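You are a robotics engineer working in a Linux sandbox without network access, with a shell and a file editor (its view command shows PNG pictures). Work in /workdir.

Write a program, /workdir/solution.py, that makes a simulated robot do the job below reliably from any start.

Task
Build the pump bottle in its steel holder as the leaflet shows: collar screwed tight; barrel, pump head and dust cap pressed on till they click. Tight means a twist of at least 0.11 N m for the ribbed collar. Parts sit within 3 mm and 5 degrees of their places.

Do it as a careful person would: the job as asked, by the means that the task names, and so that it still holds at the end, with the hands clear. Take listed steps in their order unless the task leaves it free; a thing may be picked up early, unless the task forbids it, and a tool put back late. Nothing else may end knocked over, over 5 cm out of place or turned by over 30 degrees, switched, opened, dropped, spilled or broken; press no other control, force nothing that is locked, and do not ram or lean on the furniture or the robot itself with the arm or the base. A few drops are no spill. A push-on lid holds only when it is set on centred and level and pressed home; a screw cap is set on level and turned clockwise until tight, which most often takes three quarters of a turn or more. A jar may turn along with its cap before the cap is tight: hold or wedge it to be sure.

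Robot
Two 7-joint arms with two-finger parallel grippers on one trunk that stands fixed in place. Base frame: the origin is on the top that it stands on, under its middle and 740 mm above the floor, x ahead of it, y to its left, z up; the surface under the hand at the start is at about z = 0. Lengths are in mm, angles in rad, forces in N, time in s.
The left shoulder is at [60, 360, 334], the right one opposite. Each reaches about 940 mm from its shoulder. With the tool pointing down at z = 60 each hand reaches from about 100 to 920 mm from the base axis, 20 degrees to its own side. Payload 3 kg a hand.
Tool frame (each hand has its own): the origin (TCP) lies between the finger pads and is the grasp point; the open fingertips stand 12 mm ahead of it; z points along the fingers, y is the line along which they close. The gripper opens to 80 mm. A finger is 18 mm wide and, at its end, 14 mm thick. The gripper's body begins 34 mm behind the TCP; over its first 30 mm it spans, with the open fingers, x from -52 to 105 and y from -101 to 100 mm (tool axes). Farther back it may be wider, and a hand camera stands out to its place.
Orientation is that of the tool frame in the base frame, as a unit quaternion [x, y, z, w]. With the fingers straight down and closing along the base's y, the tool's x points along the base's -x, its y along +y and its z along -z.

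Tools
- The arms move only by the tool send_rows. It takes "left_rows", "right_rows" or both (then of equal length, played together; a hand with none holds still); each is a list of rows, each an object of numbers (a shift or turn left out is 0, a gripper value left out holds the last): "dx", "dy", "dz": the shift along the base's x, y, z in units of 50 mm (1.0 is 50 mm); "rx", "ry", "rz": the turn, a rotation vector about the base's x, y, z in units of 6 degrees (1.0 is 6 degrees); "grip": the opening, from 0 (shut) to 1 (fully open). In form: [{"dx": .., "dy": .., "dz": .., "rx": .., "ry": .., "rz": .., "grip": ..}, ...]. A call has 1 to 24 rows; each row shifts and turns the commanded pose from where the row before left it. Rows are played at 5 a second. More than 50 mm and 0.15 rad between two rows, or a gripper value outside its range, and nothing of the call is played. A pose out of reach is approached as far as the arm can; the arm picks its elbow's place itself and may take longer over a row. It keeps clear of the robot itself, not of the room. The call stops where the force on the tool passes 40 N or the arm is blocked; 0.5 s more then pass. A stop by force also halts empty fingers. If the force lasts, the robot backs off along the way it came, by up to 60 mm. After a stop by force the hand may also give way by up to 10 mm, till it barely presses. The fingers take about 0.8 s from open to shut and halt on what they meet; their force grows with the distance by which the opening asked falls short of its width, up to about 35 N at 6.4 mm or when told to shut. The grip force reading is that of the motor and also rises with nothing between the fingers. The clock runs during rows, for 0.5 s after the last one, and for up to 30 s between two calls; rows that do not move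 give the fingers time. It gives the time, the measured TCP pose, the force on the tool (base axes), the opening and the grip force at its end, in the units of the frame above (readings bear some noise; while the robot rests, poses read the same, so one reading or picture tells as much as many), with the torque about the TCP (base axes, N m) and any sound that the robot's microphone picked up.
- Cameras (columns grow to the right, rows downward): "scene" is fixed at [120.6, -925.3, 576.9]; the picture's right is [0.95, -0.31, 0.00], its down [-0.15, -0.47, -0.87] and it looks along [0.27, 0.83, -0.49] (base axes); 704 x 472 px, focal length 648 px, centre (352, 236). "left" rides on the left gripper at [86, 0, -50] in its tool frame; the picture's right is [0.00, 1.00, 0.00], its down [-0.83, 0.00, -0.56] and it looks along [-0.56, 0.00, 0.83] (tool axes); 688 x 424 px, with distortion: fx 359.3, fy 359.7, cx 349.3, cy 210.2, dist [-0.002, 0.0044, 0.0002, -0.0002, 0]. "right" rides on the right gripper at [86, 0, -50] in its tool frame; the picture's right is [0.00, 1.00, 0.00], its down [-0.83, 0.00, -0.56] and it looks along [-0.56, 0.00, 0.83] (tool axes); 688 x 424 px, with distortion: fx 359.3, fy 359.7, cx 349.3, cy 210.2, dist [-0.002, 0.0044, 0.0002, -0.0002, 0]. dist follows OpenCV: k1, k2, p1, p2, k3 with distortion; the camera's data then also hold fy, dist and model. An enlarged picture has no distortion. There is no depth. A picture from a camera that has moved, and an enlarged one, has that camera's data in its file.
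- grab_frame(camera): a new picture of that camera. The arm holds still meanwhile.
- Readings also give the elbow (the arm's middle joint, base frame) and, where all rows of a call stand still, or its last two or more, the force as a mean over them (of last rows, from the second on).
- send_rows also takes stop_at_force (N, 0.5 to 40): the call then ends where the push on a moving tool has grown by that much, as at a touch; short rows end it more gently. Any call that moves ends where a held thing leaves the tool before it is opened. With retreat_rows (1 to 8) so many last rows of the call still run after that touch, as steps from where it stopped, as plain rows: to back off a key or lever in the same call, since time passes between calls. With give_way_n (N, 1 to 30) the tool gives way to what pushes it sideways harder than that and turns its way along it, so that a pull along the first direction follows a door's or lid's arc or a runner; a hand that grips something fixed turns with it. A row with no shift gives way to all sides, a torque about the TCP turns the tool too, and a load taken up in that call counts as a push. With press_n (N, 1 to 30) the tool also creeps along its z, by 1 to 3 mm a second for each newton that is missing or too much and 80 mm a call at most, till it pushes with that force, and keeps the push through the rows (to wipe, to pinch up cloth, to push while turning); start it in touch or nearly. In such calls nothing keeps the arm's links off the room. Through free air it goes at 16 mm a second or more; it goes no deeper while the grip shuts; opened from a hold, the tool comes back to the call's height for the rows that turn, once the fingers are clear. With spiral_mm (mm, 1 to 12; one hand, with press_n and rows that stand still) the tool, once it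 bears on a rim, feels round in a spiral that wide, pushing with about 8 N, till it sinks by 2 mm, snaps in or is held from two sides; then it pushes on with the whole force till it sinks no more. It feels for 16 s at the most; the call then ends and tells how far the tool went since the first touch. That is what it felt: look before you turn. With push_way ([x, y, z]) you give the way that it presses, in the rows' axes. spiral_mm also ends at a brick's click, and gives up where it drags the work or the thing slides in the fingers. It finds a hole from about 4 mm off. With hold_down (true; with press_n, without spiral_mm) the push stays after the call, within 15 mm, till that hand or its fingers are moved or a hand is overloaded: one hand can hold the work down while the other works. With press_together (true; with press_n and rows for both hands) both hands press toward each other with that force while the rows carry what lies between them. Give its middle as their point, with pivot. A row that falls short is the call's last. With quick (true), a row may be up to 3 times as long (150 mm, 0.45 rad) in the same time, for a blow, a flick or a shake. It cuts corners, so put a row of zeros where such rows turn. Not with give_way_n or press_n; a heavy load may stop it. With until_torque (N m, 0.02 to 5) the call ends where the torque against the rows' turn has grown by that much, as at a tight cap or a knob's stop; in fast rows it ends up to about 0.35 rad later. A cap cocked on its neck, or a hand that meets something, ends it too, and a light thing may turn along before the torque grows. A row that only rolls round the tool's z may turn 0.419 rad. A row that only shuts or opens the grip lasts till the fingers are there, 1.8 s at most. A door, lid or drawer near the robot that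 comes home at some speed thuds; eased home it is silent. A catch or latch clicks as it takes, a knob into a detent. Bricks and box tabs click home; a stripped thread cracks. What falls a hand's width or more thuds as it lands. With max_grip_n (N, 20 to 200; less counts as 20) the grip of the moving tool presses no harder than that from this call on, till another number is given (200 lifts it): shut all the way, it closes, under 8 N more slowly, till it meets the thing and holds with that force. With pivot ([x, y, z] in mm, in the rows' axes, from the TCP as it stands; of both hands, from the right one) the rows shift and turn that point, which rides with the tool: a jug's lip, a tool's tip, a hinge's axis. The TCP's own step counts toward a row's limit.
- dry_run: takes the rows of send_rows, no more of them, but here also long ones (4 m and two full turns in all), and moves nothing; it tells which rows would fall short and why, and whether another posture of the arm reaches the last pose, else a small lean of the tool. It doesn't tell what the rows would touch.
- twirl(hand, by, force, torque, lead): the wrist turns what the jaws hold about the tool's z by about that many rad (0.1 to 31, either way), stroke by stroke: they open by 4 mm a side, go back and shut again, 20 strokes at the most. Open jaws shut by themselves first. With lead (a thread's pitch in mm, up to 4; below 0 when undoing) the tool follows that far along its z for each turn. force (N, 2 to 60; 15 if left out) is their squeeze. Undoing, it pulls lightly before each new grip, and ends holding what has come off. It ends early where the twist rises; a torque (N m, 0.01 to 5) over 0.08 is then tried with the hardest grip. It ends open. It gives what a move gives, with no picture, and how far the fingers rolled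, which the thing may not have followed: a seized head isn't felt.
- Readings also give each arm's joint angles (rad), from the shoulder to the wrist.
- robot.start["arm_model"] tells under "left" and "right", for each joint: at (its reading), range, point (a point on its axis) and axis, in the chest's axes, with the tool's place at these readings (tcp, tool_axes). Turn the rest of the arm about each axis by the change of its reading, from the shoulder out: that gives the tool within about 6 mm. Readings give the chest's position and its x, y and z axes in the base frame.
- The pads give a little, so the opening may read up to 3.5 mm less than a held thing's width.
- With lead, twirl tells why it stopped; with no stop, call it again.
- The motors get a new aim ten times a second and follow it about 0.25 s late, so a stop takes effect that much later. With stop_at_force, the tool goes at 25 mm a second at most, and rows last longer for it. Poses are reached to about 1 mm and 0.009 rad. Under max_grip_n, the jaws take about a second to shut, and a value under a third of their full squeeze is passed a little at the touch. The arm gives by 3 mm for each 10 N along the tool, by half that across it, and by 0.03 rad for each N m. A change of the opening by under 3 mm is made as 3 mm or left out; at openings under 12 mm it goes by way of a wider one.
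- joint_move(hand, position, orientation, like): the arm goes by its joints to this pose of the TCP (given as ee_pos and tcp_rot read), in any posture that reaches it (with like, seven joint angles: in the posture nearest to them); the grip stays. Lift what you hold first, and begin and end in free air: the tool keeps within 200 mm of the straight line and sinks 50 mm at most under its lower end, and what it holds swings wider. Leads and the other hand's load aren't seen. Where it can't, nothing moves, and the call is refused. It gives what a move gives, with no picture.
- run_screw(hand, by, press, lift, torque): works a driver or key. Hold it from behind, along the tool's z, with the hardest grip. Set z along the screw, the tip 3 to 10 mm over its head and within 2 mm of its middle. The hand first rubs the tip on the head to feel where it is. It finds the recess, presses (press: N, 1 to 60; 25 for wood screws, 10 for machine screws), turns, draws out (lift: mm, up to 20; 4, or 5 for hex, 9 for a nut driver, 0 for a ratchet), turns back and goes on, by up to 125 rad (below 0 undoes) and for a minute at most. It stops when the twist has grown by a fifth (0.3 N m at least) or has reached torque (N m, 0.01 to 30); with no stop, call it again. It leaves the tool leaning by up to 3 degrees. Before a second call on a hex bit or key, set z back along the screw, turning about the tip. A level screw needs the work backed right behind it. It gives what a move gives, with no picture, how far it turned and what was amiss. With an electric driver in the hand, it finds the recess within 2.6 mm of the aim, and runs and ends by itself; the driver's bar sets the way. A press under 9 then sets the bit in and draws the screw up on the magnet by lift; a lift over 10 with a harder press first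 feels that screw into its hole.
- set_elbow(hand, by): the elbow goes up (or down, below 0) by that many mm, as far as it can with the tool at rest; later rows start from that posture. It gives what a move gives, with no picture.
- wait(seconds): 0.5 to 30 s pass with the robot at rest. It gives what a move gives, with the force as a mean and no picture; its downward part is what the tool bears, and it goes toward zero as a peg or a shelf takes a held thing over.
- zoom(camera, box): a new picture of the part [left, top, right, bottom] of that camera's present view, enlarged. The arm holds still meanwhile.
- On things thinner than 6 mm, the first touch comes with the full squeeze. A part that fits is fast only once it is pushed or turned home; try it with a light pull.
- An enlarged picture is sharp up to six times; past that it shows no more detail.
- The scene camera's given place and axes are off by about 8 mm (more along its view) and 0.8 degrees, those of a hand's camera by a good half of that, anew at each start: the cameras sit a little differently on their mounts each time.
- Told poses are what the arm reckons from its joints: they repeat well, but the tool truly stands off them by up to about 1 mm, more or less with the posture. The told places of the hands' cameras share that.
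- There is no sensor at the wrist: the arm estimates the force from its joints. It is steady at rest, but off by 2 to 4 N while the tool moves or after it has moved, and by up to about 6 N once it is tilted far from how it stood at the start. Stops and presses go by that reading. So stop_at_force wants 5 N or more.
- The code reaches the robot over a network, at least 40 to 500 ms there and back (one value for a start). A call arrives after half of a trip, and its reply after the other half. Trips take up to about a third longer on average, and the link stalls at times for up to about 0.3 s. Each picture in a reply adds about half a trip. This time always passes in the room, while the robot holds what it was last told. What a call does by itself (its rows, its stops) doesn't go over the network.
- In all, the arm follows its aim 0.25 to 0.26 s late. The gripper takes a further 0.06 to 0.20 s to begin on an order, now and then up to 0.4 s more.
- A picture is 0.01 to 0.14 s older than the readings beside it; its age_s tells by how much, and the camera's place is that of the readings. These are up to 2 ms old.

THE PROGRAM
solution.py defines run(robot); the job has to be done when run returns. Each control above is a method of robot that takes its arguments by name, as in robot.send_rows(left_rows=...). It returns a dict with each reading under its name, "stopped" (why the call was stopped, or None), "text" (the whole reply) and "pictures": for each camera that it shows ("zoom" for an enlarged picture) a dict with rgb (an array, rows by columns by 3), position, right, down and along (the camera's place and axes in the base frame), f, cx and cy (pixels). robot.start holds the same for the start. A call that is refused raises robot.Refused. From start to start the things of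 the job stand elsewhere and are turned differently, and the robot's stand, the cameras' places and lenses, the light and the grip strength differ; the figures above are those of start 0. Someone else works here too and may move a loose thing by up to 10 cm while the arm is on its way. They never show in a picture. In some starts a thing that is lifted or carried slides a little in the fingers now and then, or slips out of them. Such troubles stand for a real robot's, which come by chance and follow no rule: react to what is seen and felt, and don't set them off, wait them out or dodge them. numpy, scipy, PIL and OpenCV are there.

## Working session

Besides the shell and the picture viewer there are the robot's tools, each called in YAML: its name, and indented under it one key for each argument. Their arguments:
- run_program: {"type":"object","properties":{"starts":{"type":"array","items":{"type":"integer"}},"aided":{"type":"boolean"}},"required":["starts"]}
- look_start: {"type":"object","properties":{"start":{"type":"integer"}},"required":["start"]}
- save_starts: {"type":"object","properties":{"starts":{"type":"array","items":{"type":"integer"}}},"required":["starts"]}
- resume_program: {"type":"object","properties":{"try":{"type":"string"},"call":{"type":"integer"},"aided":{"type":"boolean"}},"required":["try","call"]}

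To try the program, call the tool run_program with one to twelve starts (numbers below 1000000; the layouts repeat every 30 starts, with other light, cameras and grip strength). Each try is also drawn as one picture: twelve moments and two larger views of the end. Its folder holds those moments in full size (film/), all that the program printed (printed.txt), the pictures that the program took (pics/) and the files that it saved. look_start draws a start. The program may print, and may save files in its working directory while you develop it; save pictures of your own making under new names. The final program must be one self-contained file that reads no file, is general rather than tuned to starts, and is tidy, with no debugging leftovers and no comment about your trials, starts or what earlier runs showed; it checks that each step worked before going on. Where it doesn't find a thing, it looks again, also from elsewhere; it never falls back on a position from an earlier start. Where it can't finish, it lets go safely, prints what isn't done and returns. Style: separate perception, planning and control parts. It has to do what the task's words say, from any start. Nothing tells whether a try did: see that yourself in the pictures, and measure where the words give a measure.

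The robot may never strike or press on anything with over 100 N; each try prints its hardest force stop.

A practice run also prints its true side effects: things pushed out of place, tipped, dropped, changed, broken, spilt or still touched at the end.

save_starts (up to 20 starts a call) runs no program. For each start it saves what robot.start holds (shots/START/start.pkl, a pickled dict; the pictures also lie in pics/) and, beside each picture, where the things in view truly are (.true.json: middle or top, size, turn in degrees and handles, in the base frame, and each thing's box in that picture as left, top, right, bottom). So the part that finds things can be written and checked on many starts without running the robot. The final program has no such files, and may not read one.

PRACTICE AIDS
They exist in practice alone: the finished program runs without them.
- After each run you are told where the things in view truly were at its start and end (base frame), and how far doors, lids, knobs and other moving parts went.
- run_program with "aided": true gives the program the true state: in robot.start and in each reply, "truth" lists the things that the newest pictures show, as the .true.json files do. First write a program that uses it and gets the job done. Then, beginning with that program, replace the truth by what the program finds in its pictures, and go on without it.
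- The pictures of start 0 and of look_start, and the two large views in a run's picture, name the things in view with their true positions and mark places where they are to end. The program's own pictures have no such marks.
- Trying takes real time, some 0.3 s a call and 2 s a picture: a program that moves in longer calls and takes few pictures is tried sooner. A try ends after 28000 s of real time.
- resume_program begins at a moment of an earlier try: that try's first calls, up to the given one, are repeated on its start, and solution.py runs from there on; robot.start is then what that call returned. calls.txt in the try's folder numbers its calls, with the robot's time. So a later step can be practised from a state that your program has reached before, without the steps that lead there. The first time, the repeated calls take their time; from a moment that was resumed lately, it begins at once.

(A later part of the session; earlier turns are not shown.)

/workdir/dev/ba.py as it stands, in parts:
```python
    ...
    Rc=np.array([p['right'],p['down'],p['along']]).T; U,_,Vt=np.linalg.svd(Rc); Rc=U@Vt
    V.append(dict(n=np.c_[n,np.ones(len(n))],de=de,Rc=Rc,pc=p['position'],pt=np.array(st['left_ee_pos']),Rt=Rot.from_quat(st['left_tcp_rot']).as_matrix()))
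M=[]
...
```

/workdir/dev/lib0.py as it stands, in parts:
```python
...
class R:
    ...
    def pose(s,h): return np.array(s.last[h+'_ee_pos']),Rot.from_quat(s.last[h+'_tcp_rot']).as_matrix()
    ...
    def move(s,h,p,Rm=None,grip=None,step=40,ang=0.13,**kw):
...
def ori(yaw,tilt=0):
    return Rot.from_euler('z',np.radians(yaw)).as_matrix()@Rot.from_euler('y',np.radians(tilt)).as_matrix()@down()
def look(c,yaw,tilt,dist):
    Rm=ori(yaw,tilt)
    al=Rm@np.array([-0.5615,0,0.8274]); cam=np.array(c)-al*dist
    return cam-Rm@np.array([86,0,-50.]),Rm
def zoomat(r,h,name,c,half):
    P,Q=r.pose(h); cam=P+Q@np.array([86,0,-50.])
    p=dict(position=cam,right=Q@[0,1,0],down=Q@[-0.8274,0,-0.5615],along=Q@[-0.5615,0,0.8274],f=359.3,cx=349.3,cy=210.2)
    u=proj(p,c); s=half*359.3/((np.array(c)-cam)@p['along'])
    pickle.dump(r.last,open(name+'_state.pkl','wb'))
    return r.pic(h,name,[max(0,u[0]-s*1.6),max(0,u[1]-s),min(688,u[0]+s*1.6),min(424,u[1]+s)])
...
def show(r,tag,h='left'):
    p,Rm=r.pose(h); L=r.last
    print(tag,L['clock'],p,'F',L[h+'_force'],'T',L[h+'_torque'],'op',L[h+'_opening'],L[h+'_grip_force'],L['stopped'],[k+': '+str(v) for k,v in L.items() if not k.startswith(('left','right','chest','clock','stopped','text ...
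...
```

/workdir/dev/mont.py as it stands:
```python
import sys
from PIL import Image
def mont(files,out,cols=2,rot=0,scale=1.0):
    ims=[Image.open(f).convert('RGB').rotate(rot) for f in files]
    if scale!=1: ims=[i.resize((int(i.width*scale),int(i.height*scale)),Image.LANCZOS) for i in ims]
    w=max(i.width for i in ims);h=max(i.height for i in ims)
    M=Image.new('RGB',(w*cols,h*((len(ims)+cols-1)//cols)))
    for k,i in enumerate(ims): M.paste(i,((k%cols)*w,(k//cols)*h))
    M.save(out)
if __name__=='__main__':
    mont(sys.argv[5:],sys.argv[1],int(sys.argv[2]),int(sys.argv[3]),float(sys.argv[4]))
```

```bash
cd /workdir; cat runs/021_start22/printed.txt | sed "s/, *'stops so far.*//; s/\['stops so far.*//" | cut -c1-260; cd runs/021_start22; python3 ../../dev/mont.py /tmp/m.png 3 0 0.66 cap_see2.png cap_hover.png cap_hoverR.png cap_touch.png cap_done.png cap_doneL.png
```

```text
[1.082, -1.134, -1.25, 2.737, -0.415, 1.255, -1.62]
park 297.9 [ 249.9 -780.1  380.4] F [1.0, 2.1, 1.0] T [-0.17, 0.1, 0.03] op 59.8 0.0 None 
[0.082, -0.653, -1.025, 2.231, -0.562, 1.33, 0.361]
cap 307.3 [ 270.6 -317.8   42. ] F [-0.3, 0.3, 1.0] T [-0.11, -0.09, 0.06] op 39.4 30.3 None 
hover 315.3 [ 247.7 -122.2  201.9] F [0.2, 0.1, 0.5] T [-0.08, -0.01, 0.25] op 39.4 31.1 None 
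touch 321.1 [ 248.1 -122.4  166.4] F [-1.2, 0.5, 1.9] T [-0.08, -0.19, -0.09] op 39.4 30.9 stopped in row 22 (left hand): the force on the tool changed by as much as was asked; the commanded pose now lies on the row's line, as far along as the tool got 
   base at 133.4
       [('pump', [247.0, -122.0, 130.0], 47.0, 0, [107.0, 153.0]), ('collar', [248.0, -122.0, 127.0], 92.0, 0, [115.0, 139.0]), ('head', [248.0, -123.0, 150.0], 44.0, 1, [137.0, 163.0]), ('cap', [248.0, -122.0, 152.0], -117.0, 1, [134.0, 170.0])]
press5 324.4 [ 247.8 -122.4  166.2] F [-1.2, 0.4, 5.0] T [-0.08, -0.19, -0.07] op 39.4 30.5 None 
   base at 133.2
       [('pump', [247.0, -122.0, 130.0], 47.0, 0, [107.0, 153.0]), ('collar', [248.0, -122.0, 127.0], 92.0, 0, [115.0, 139.0]), ('head', [248.0, -123.0, 150.0], 44.0, 1, [137.0, 163.0]), ('cap', [248.0, -122.0, 152.0], -117.0, 0, [134.0, 170.0])]
press10 327.4 [ 248.7 -123.2  165.9] F [-1.2, 0.6, 9.6] T [-0.21, -0.13, 0.06] op 39.4 30.7 None 
   base at 132.9
       [('pump', [248.0, -122.0, 130.0], 47.0, 0, [107.0, 153.0]), ('collar', [248.0, -123.0, 127.0], 92.0, 0, [115.0, 139.0]), ('head', [249.0, -124.0, 150.0], 44.0, 1, [136.0, 163.0]), ('cap', [249.0, -123.0, 152.0], -117.0, 0, [133.0, 170.0])]
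press15 330.3 [ 248.7 -123.9  165.9] F [-0.7, 1.7, 14.3] T [-0.07, 0.13, 0.08] op 39.4 31.0 None 
   base at 132.9
       [('pump', [248.0, -123.0, 130.0], 47.0, 1, [106.0, 153.0]), ('collar', [248.0, -123.0, 127.0], 92.0, 1, [114.0, 139.0]), ('head', [249.0, -125.0, 150.0], 44.0, 1, [136.0, 163.0]), ('cap', [249.0, -124.0, 151.0], -117.0, 1, [133.0, 169.0])]
press20 333.2 [ 248.7 -124.3  163.2] F [1.0, 2.4, 18.8] T [0.04, 0.15, 0.06] op 39.1 30.7 None ['heard: snap'
   base at 130.2
       [('pump', [248.0, -124.0, 130.0], 47.0, 1, [106.0, 153.0]), ('collar', [249.0, -124.0, 127.0], 92.0, 1, [114.0, 139.0]), ('head', [249.0, -125.0, 150.0], 44.0, 1, [136.0, 163.0]), ('cap', [249.0, -124.0, 150.0], -118.0, 1, [132.0, 169.0])]
press25 336.1 [ 249.3 -124.3  161.7] F [0.6, 2.8, 26.0] T [-0.04, 0.13, 0.03] op 39.4 31.2 None 
   base at 128.7
       [('pump', [248.0, -124.0, 129.0], 46.0, 1, [106.0, 153.0]), ('collar', [249.0, -124.0, 127.0], 91.0, 1, [114.0, 139.0]), ('head', [250.0, -125.0, 149.0], 43.0, 1, [136.0, 163.0]), ('cap', [249.0, -124.0, 150.0], -118.0, 1, [132.0, 169.0])]
press30 339.1 [ 249.3 -124.9  161.7] F [-0.1, 3.5, 29.7] T [-0.05, 0.07, 0.09] op 39.4 31.8 None 
   base at 128.7
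       [('pump', [249.0, -124.0, 129.0], 46.0, 1, [106.0, 153.0]), ('collar', [249.0, -124.0, 127.0], 91.0, 1, [114.0, 139.0]), ('head', [250.0, -126.0, 149.0], 43.0, 2, [136.0, 163.0]), ('cap', [249.0, -125.0, 150.0], -118.0, 1, [132.0, 169.0])]
relief 342.4 [ 247.8 -122.2  162.1] F [-0.2, 0.0, 2.2] T [-0.03, -0.17, -0.11] op 39.4 31.1 None 
   base at 129.1
open 343.6 [ 247.9 -122.3  161.1] F [-1.2, 0.0, -0.9] T [0.02, -0.15, -0.08] op 52.4 0.0 None 
       [('pump', [247.0, -122.0, 130.0], 46.0, 0, [107.0, 153.0]), ('collar', [247.0, -122.0, 127.0], 91.0, 0, [115.0, 139.0]), ('head', [248.0, -123.0, 150.0], 43.0, 0, [137.0, 163.0]), ('cap', [247.0, -122.0, 151.0], -118.0, 0, [133.0, 169.0])]
```

View /tmp/m.png

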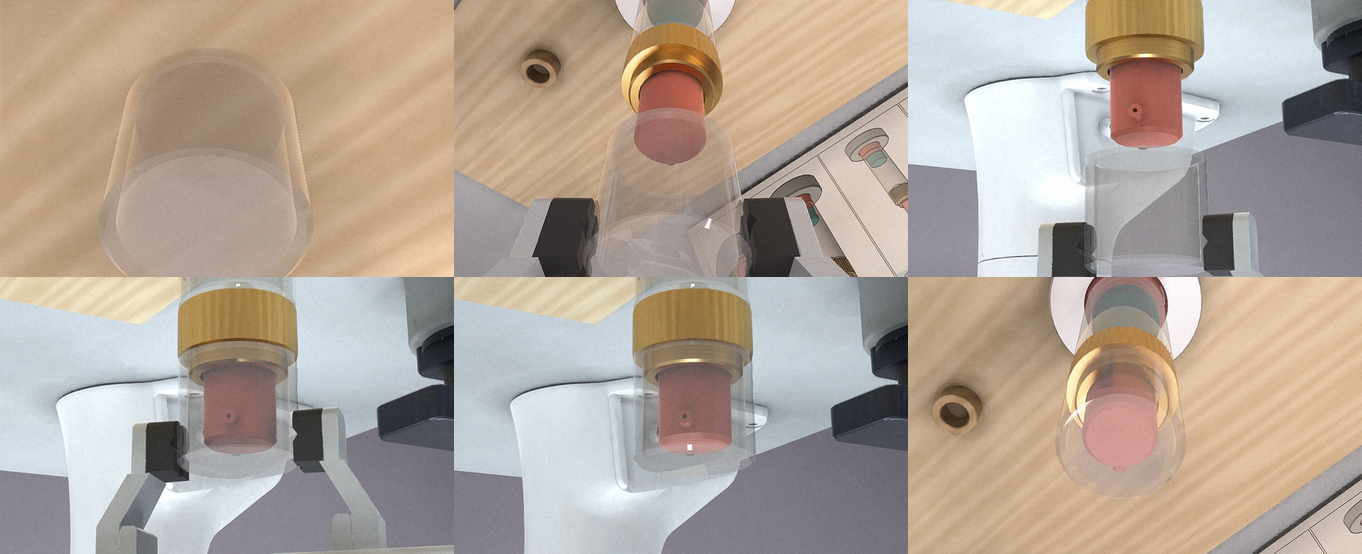

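```bash
cd /workdir; grep -h -i -n "slid\|left the tool" runs/011_start*/printed.txt | cut -c1-200 | head; cat runs/011_start112/printed.txt | cut -c1-220 | head -40; cat dev/lib0.py > solution.py; cat >> solution.py <<'EOF'
def run(robot):
    r=R(robot)
    C=np.array([450,100,330.])
    p,Rm=look(C+[0,0,110],90,-56,520)
    print(p)
    r.move('left',C,ori(0))
    r.last=robot.joint_move(hand='right',position=p.tolist(),orientation=Rot.from_matrix(Rm).as_quat().tolist()); show(r,'watch','right')
    for i,yaw in enumerate((0,-90,-180)):
        r.move('left',C,ori(yaw)); show(r,'L')
        zoomat(r,'right','hand%d'%i,C+[0,0,55],95); zoomat(r,'right','arm%d'%i,C+[0,0,150],200)
EOF
```

```text
15:STOP stopped in row 2 (left hand): the held thing left the tool; the commanded pose is now the measured one
/workdir/runs/011_start112
0 100 200 (24.3, 43.8) [338.0, 30.0, 54.0] -90.0 0 
-35 100 200 (23.9, 44.5) [340.0, 30.0, 54.0] -90.0 0 
0 74 200 (39.9, 43.6) [339.0, 30.0, 54.0] -90.0 0 
-35 74 200 (39.1, 44.2) [339.0, 30.0, 54.0] -91.0 0 
0 94 200 (38.8, 44.2) [338.0, 30.0, 54.0] -91.0 0 
-35 94 200 (38.4, 44.1) [338.0, 31.0, 54.0] -91.0 0 
0 70 200 (39.9, 43.7) [339.0, 31.0, 54.0] -91.0 0 
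-35 70 200 (39.1, 43.6) [340.0, 32.0, 54.0] -91.0 0 
0 84 200 (39.1, 44.4) [339.0, 32.0, 54.0] -97.0 0 
-35 84 200 (39.1, 43.8) [340.0, 32.0, 54.0] -97.0 0 
0 90 200 (38.8, 43.5) [340.0, 34.0, 54.0] -97.0 0 
-35 90 200 (38.8, 43.6) [338.0, 32.0, 54.0] -97.0 0 STUCK
```

run_program:
  starts: [0]

```text
start 0: the program ran to its end; ended at 13 s after 11 calls; force stops 0; side effects: none; picture: runs/022_start0/film.png
truly, at the start (base frame, mm): steel bottle holder middle [380.0, -191.0, 18.0], turned 132.0 degrees; bottle foot middle [365.0, -76.0, 24.0], turned -77.0 degrees; piston middle [274.0, -106.0, 16.0], turned -143.0 degrees; pump middle [277.0, -199.0, 32.0], turned 29.0 degrees; frosted barrel middle [479.0, -172.0, 29.0], turned -118.0 degrees; ribbed collar middle [377.0, -400.0, 21.0], turned 16.0 degrees; pump head middle [493.0, -341.0, 22.0], turned 38.0 degrees; dust cap middle [450.0, -416.0, 27.0], turned 78.0 degrees; pump bottle leaflet middle [629.0, -220.0, 133.0], turned -90.0 degrees; pump kit board middle [387.0, -220.0, 12.0], turned -90.0 degrees
truly, at the end (base frame, mm): steel bottle holder middle [380.0, -191.0, 18.0], turned 132.0 degrees; bottle foot middle [365.0, -76.0, 24.0], turned -77.0 degrees; piston middle [274.0, -106.0, 16.0], turned -143.0 degrees; pump middle [277.0, -199.0, 32.0], turned 29.0 degrees; frosted barrel middle [479.0, -172.0, 29.0], turned -118.0 degrees; ribbed collar middle [377.0, -400.0, 21.0], turned 16.0 degrees; pump head middle [493.0, -341.0, 22.0], turned 38.0 degrees; dust cap middle [450.0, -416.0, 27.0], turned 78.0 degrees; pump bottle leaflet middle [629.0, -220.0, 133.0], turned -90.0 degrees
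[ 450.   -330.42  481.87]
watch 4.2 [ 450.1 -330.2  481.9] F [-2.0, -2.1, 2.8] T [-0.26, -0.22, -0.27] op 79.9 0.1 None []
L 5.0 [450.3  99.6 330.2] F [-0.1, 0.0, 2.0] T [0.05, -0.1, -0.02] op 79.9 0.1 None []
L 8.7 [449.8 100.  329.4] F [0.7, 0.7, 0.5] T [-0.09, 0.16, 0.05] op 79.9 0.1 None []
L 12.4 [449.7  99.8 329.6] F [1.2, 0.4, 0.5] T [-0.12, 0.28, -0.01] op 79.9 0.0 None []
```

```bash
cd /workdir; cat > /tmp/t2.py <<'EOF'
import sys,cv2; sys.path.insert(0,'/workdir/dev')
from lib0 import *
outs=[]
for n,plane in (('hand0',0),('hand1',1),('arm0',0),('arm2',0)):
    o=pickle.load(open(f'runs/022_start0/{n}.pkl','rb'))['pictures']['zoom']; S=pickle.load(open(f'runs/022_start0/{n}_state.pkl','rb'))
    P=np.array(S['left_ee_pos']); Q=Rot.from_quat(S['left_tcp_rot']).as_matrix()
    big=n.startswith('arm'); s=1.15 if big else 2.6
    a=np.arange(-300,300,1/s) if big else np.arange(-130,130,1/s); b=np.arange(-330,30,1/s) if big else np.arange(-140,20,1/s)
    A,B=np.meshgrid(a,b); X=P+A[...,None]*Q[:,plane]+B[...,None]*Q[:,2]
    d=X-o['position']; z=d@o['along']; u=o['cx']+o['f']*(d@o['right'])/z; v=o['cy']+o['f']*(d@o['down'])/z
    im=cv2.remap(o['rgb'],u.astype('f4'),v.astype('f4'),cv2.INTER_LINEAR)[:,:,::-1].copy()
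    st=50 if big else 20
    for k in range(-300,301,st):
        x=int((k-a[0])*s); cv2.line(im,(x,0),(x,999),(0,160,0),1) ; cv2.putText(im,str(k),(x+1,10),0,.35,(0,0,255),1)
        y=int((k-b[0])*s); cv2.line(im,(0,y),(999,y),(0,160,0),1); cv2.putText(im,str(k),(0,y-2),0,.35,(0,0,255),1)
    c=np.zeros((420,692,3),'u1'); c[:im.shape[0],:im.shape[1]]=im[:420,:692]; outs.append(c)
cv2.imwrite('/tmp/m.png',np.vstack([np.hstack(outs[:2]),np.hstack(outs[2:])]))
EOF
python3 /tmp/t2.py
```

```text
(no output)
```

View /tmp/m.png

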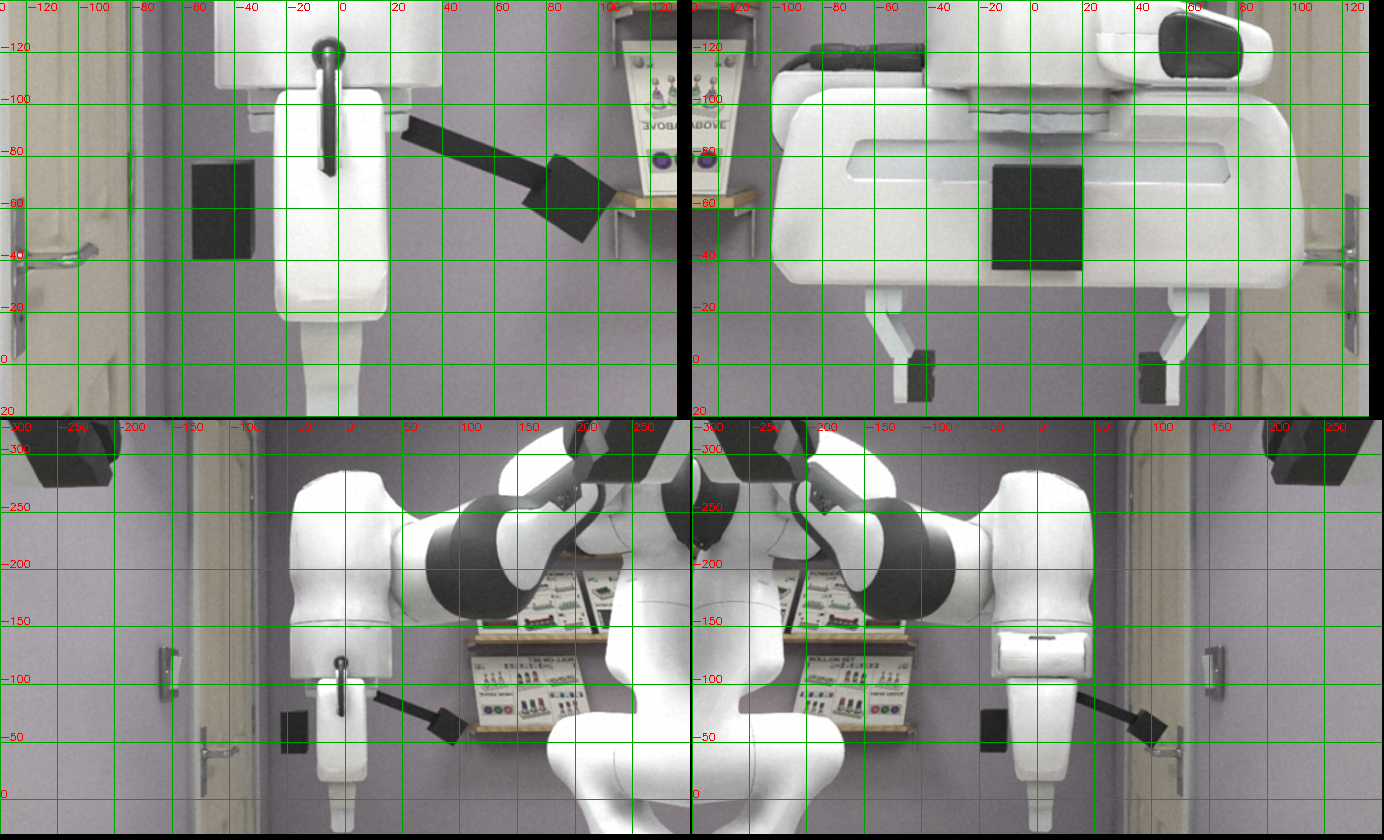

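```bash
cd /workdir; cat dev/lib0.py > solution.py; cat >> solution.py <<'EOF'
def run(robot):
    r=R(robot); data=[]
    def shot(cam='left',box=None):
        o=robot.grab_frame(camera=cam) if box is None else robot.zoom(camera=cam,box=box)
        data.append(dict(pic=o['pictures'][cam if box is None else 'zoom'],truth=o.get('truth'),state={k:v for k,v in r.last.items() if k not in('pictures','arm_model')},cam=cam))
        return o
    r.move('right',[400,-750,400],ori(-45)); show(r,'park','right'); print(r.last['right_joint angles'],r.last['right_elbow'])
    r.move('left',[330,-170,480],ori(0,25)); T={t['name']:t for t in shot()['truth']}
    B=np.array(T['pump kit board']['centre'],float); B[2]=9
    for dy,yaw,tilt,dist in [(150,0,15,400),(-130,0,15,400),(-150,-80,0,400),(80,-90,30,400),(150,-170,15,430),(-110,-150,10,430)]:
        p,Rm=look(B+[0,dy,0],yaw,tilt,dist); r.move('left',p,Rm); print(p,r.pose('left')[0]-p,r.last['left_joint angles']); shot()
    pickle.dump(data,open('survey.pkl','wb'))
EOF
```

```text
(no output)
```

run_program:
  starts: [30,32,37,48]
  aided: true

```text
start 30: the program crashed; ended at 6 s after 3 calls; force stops 0; side effects: none; picture: runs/023_start30/film.png
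truly, at the start (base frame, mm): steel bottle holder middle [380.0, -191.0, 18.0], turned 132.0 degrees; bottle foot middle [365.0, -76.0, 24.0], turned -77.0 degrees; piston middle [274.0, -106.0, 16.0], turned -143.0 degrees; pump middle [277.0, -199.0, 32.0], turned 29.0 degrees; frosted barrel middle [479.0, -172.0, 29.0], turned -118.0 degrees; ribbed collar middle [377.0, -400.0, 21.0], turned 16.0 degrees; pump head middle [493.0, -341.0, 22.0], turned 38.0 degrees; dust cap middle [450.0, -416.0, 27.0], turned 78.0 degrees; pump bottle leaflet middle [629.0, -220.0, 133.0], turned -90.0 degrees; pump kit board middle [387.0, -220.0, 12.0], turned -90.0 degrees
truly, at the end (base frame, mm): steel bottle holder middle [380.0, -191.0, 18.0], turned 132.0 degrees; bottle foot middle [365.0, -76.0, 24.0], turned -77.0 degrees; piston middle [274.0, -106.0, 16.0], turned -143.0 degrees; pump middle [277.0, -199.0, 32.0], turned 29.0 degrees; frosted barrel middle [479.0, -172.0, 29.0], turned -118.0 degrees; ribbed collar middle [377.0, -400.0, 21.0], turned 16.0 degrees; pump head middle [493.0, -341.0, 22.0], turned 38.0 degrees; dust cap middle [450.0, -416.0, 27.0], turned 78.0 degrees
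park 2.5 [ 399.4 -750.5  399.6] F [1.3, 0.1, -0.1] T [0.03, 0.19, 0.01] op 79.9 0.0 None []
[-0.543, -0.141, -0.298, 2.051, -0.04, 1.223, -0.037] [76.0, -398.1, 657.9]
Traceback (most recent call last):
  File "solution.py", line 71, in run
    B=np.array(T['pump kit board']['centre'],float); B[2]=9
               ~^^^^^^^^^^^^^^^^^^
KeyError: 'pump kit board'

start 32: the program crashed; ended at 5 s after 3 calls; force stops 0; side effects: none; picture: runs/023_start32/film.png
truly, at the start (base frame, mm): steel bottle holder middle [323.0, -107.0, 18.0], turned 178.0 degrees; bottle foot middle [375.0, 6.0, 24.0], turned -111.0 degrees; piston middle [246.0, 28.0, 14.0], turned -123.0 degrees; pump middle [368.0, -278.0, 32.0], turned 100.0 degrees; frosted barrel middle [488.0, -112.0, 29.0], turned 177.0 degrees; ribbed collar middle [296.0, -315.0, 21.0], turned -101.0 degrees; pump head middle [500.0, -245.0, 22.0], turned 75.0 degrees; dust cap middle [375.0, -210.0, 27.0], turned 13.0 degrees; pump bottle leaflet middle [629.0, -120.0, 133.0], turned -90.0 degrees; pump kit board middle [387.0, -120.0, 12.0], turned -90.0 degrees
truly, at the end (base frame, mm): steel bottle holder middle [323.0, -107.0, 18.0], turned 178.0 degrees; bottle foot middle [375.0, 6.0, 24.0], turned -111.0 degrees; piston middle [246.0, 28.0, 14.0], turned -123.0 degrees; pump middle [368.0, -278.0, 32.0], turned 100.0 degrees; frosted barrel middle [488.0, -112.0, 29.0], turned 177.0 degrees; ribbed collar middle [296.0, -315.0, 21.0], turned -101.0 degrees; pump head middle [500.0, -245.0, 22.0], turned 75.0 degrees; dust cap middle [375.0, -210.0, 27.0], turned 13.0 degrees
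park 2.6 [ 399.5 -750.9  399.7] F [3.2, 0.9, 0.0] T [-0.06, 0.27, -0.02] op 80.0 0.0 None []
[-0.496, -0.143, -0.344, 2.047, -0.045, 1.225, -0.031] [74.9, -400.2, 658.1]
Traceback (most recent call last):
  File "solution.py", line 71, in run
    B=np.array(T['pump kit board']['centre'],float); B[2]=9
               ~^^^^^^^^^^^^^^^^^^
KeyError: 'pump kit board'

start 37: the program crashed; ended at 5 s after 3 calls; force stops 0; side effects: none; picture: runs/023_start37/film.png
truly, at the start (base frame, mm): steel bottle holder middle [289.0, -202.0, 18.0], turned 112.0 degrees; bottle foot middle [373.0, -100.0, 24.0], turned 7.0 degrees; piston middle [435.0, 114.0, 7.0], turned -125.0 degrees; pump middle [350.0, -363.0, 32.0], turned -169.0 degrees; frosted barrel middle [437.0, -70.0, 54.0], turned -90.0 degrees; ribbed collar middle [311.0, -422.0, 21.0], turned 63.0 degrees; pump head middle [461.0, -266.0, 22.0], turned 81.0 degrees; dust cap middle [289.0, -310.0, 27.0], turned 19.0 degrees; pump bottle leaflet middle [629.0, -220.0, 133.0], turned -90.0 degrees; pump kit board middle [387.0, -220.0, 12.0], turned -90.0 degrees
truly, at the end (base frame, mm): steel bottle holder middle [289.0, -202.0, 18.0], turned 112.0 degrees; bottle foot middle [373.0, -100.0, 24.0], turned 7.0 degrees; piston middle [435.0, 114.0, 7.0], turned -125.0 degrees; pump middle [350.0, -363.0, 32.0], turned -169.0 degrees; frosted barrel middle [437.0, -70.0, 54.0], turned -90.0 degrees; ribbed collar middle [311.0, -422.0, 21.0], turned 63.0 degrees; pump head middle [461.0, -266.0, 22.0], turned 81.0 degrees; dust cap middle [289.0, -310.0, 27.0], turned 19.0 degrees
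park 3.1 [ 400.2 -749.4  400.5] F [0.1, 1.1, -0.4] T [-0.08, 0.04, 0.16] op 80.0 0.0 None []
[-0.492, -0.14, -0.342, 2.042, -0.047, 1.236, -0.031] [76.0, -400.0, 658.1]
Traceback (most recent call last):
  File "solution.py", line 71, in run
    B=np.array(T['pump kit board']['centre'],float); B[2]=9
               ~^^^^^^^^^^^^^^^^^^
KeyError: 'pump kit board'

start 48: the program crashed; ended at 6 s after 3 calls; force stops 0; side effects: none; picture: runs/023_start48/film.png
truly, at the start (base frame, mm): steel bottle holder middle [377.0, -140.0, 18.0], turned 73.0 degrees; bottle foot middle [327.0, -40.0, 24.0], turned -90.0 degrees; piston middle [248.0, -193.0, 15.0], turned -174.0 degrees; pump middle [291.0, 11.0, 32.0], turned 151.0 degrees; frosted barrel middle [412.0, -50.0, 29.0], turned 168.0 degrees; ribbed collar middle [352.0, -339.0, 21.0], turned -96.0 degrees; pump head middle [493.0, -19.0, 22.0], turned -26.0 degrees; dust cap middle [487.0, -348.0, 27.0], turned 82.0 degrees; pump bottle leaflet middle [629.0, -170.0, 133.0], turned -90.0 degrees; pump kit board middle [387.0, -170.0, 12.0], turned -90.0 degrees
truly, at the end (base frame, mm): steel bottle holder middle [377.0, -140.0, 18.0], turned 73.0 degrees; bottle foot middle [327.0, -40.0, 24.0], turned -90.0 degrees; piston middle [248.0, -193.0, 15.0], turned -174.0 degrees; pump middle [291.0, 11.0, 32.0], turned 151.0 degrees; frosted barrel middle [412.0, -50.0, 29.0], turned 168.0 degrees; ribbed collar middle [352.0, -339.0, 21.0], turned -96.0 degrees; pump head middle [493.0, -19.0, 22.0], turned -26.0 degrees; dust cap middle [487.0, -348.0, 27.0], turned 82.0 degrees
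park 2.9 [ 399.4 -750.7  399.4] F [0.4, 1.8, -0.1] T [-0.02, 0.26, -0.17] op 80.0 0.0 None []
[-0.401, -0.145, -0.429, 2.044, -0.066, 1.232, -0.021] [73.0, -402.9, 658.0]
Traceback (most recent call last):
  File "solution.py", line 71, in run
    B=np.array(T['pump kit board']['centre'],float); B[2]=9
               ~^^^^^^^^^^^^^^^^^^
KeyError: 'pump kit board'
```

```bash
cd /workdir; cat > /tmp/t3.py <<'EOF'
import pickle,cv2,numpy as np,glob,sys
d=pickle.load(open(glob.glob('runs/*_start%s/survey.pkl'%sys.argv[1])[-1],'rb'))
ims=[v['pic']['rgb'][:,:,::-1] for v in d]
cv2.imwrite('/tmp/m.png',np.vstack([np.hstack([ims[0],ims[1]]),np.hstack([ims[3],ims[4]]),np.hstack([ims[5],ims[6]])]))
EOF
python3 /tmp/t3.py 32
```

```text
Traceback (most recent call last):
  File "/tmp/t3.py", line 2, in <module>
    d=pickle.load(open(glob.glob('runs/*_start%s/survey.pkl'%sys.argv[1])[-1],'rb'))
                       ~~~~~~~~~~~~~~~~~~~~~~~~~~~~~~~~~~~~~~~~~~~~~~~~~~^^^^
IndexError: list index out of range
```

View /tmp/m.png

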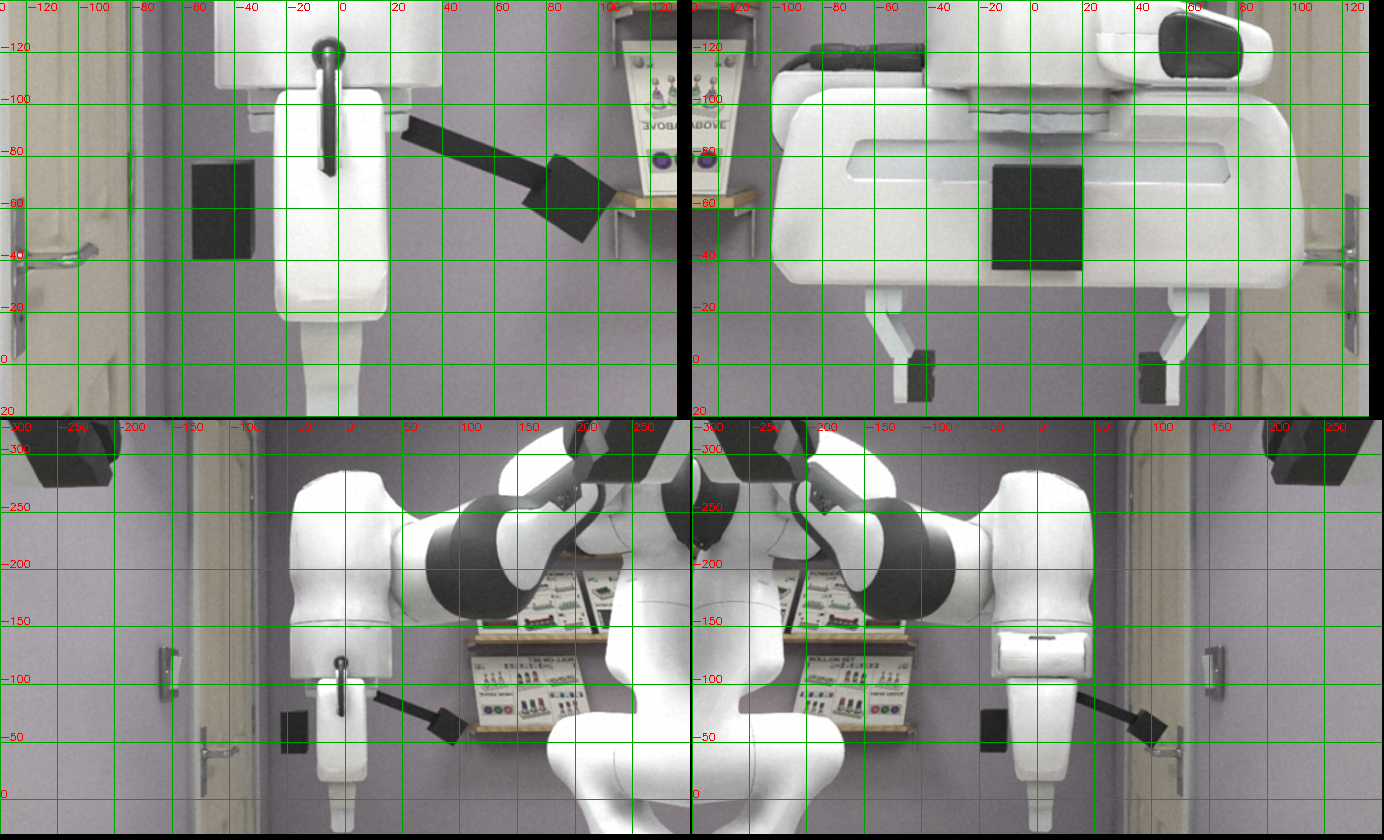

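```bash
cd /workdir; python3 - <<'EOF'
s=open('solution.py').read()
s=s.replace("T={t['name']:t for t in shot()['truth']}","T={t['name']:t for t in shot()['truth']+robot.start['truth']}")
s=s.replace("B=np.array(T['pump kit board']['centre'],float); B[2]=9","B=np.array(T['pump kit board']['centre'],float) if 'pump kit board' in T else np.mean([t['centre'] for n,t in T.items() if 'leaf' not in n],0); B[2]=9")
s=s.replace("; show(r,'park','right'); print(r.last['right_joint angles'],r.last['right_elbow'])","").replace("print(p,r.pose('left')[0]-p,r.last['left_joint angles']); ","")
open('solution.py','w').write(s)
EOF
```

```text
(no output)
```

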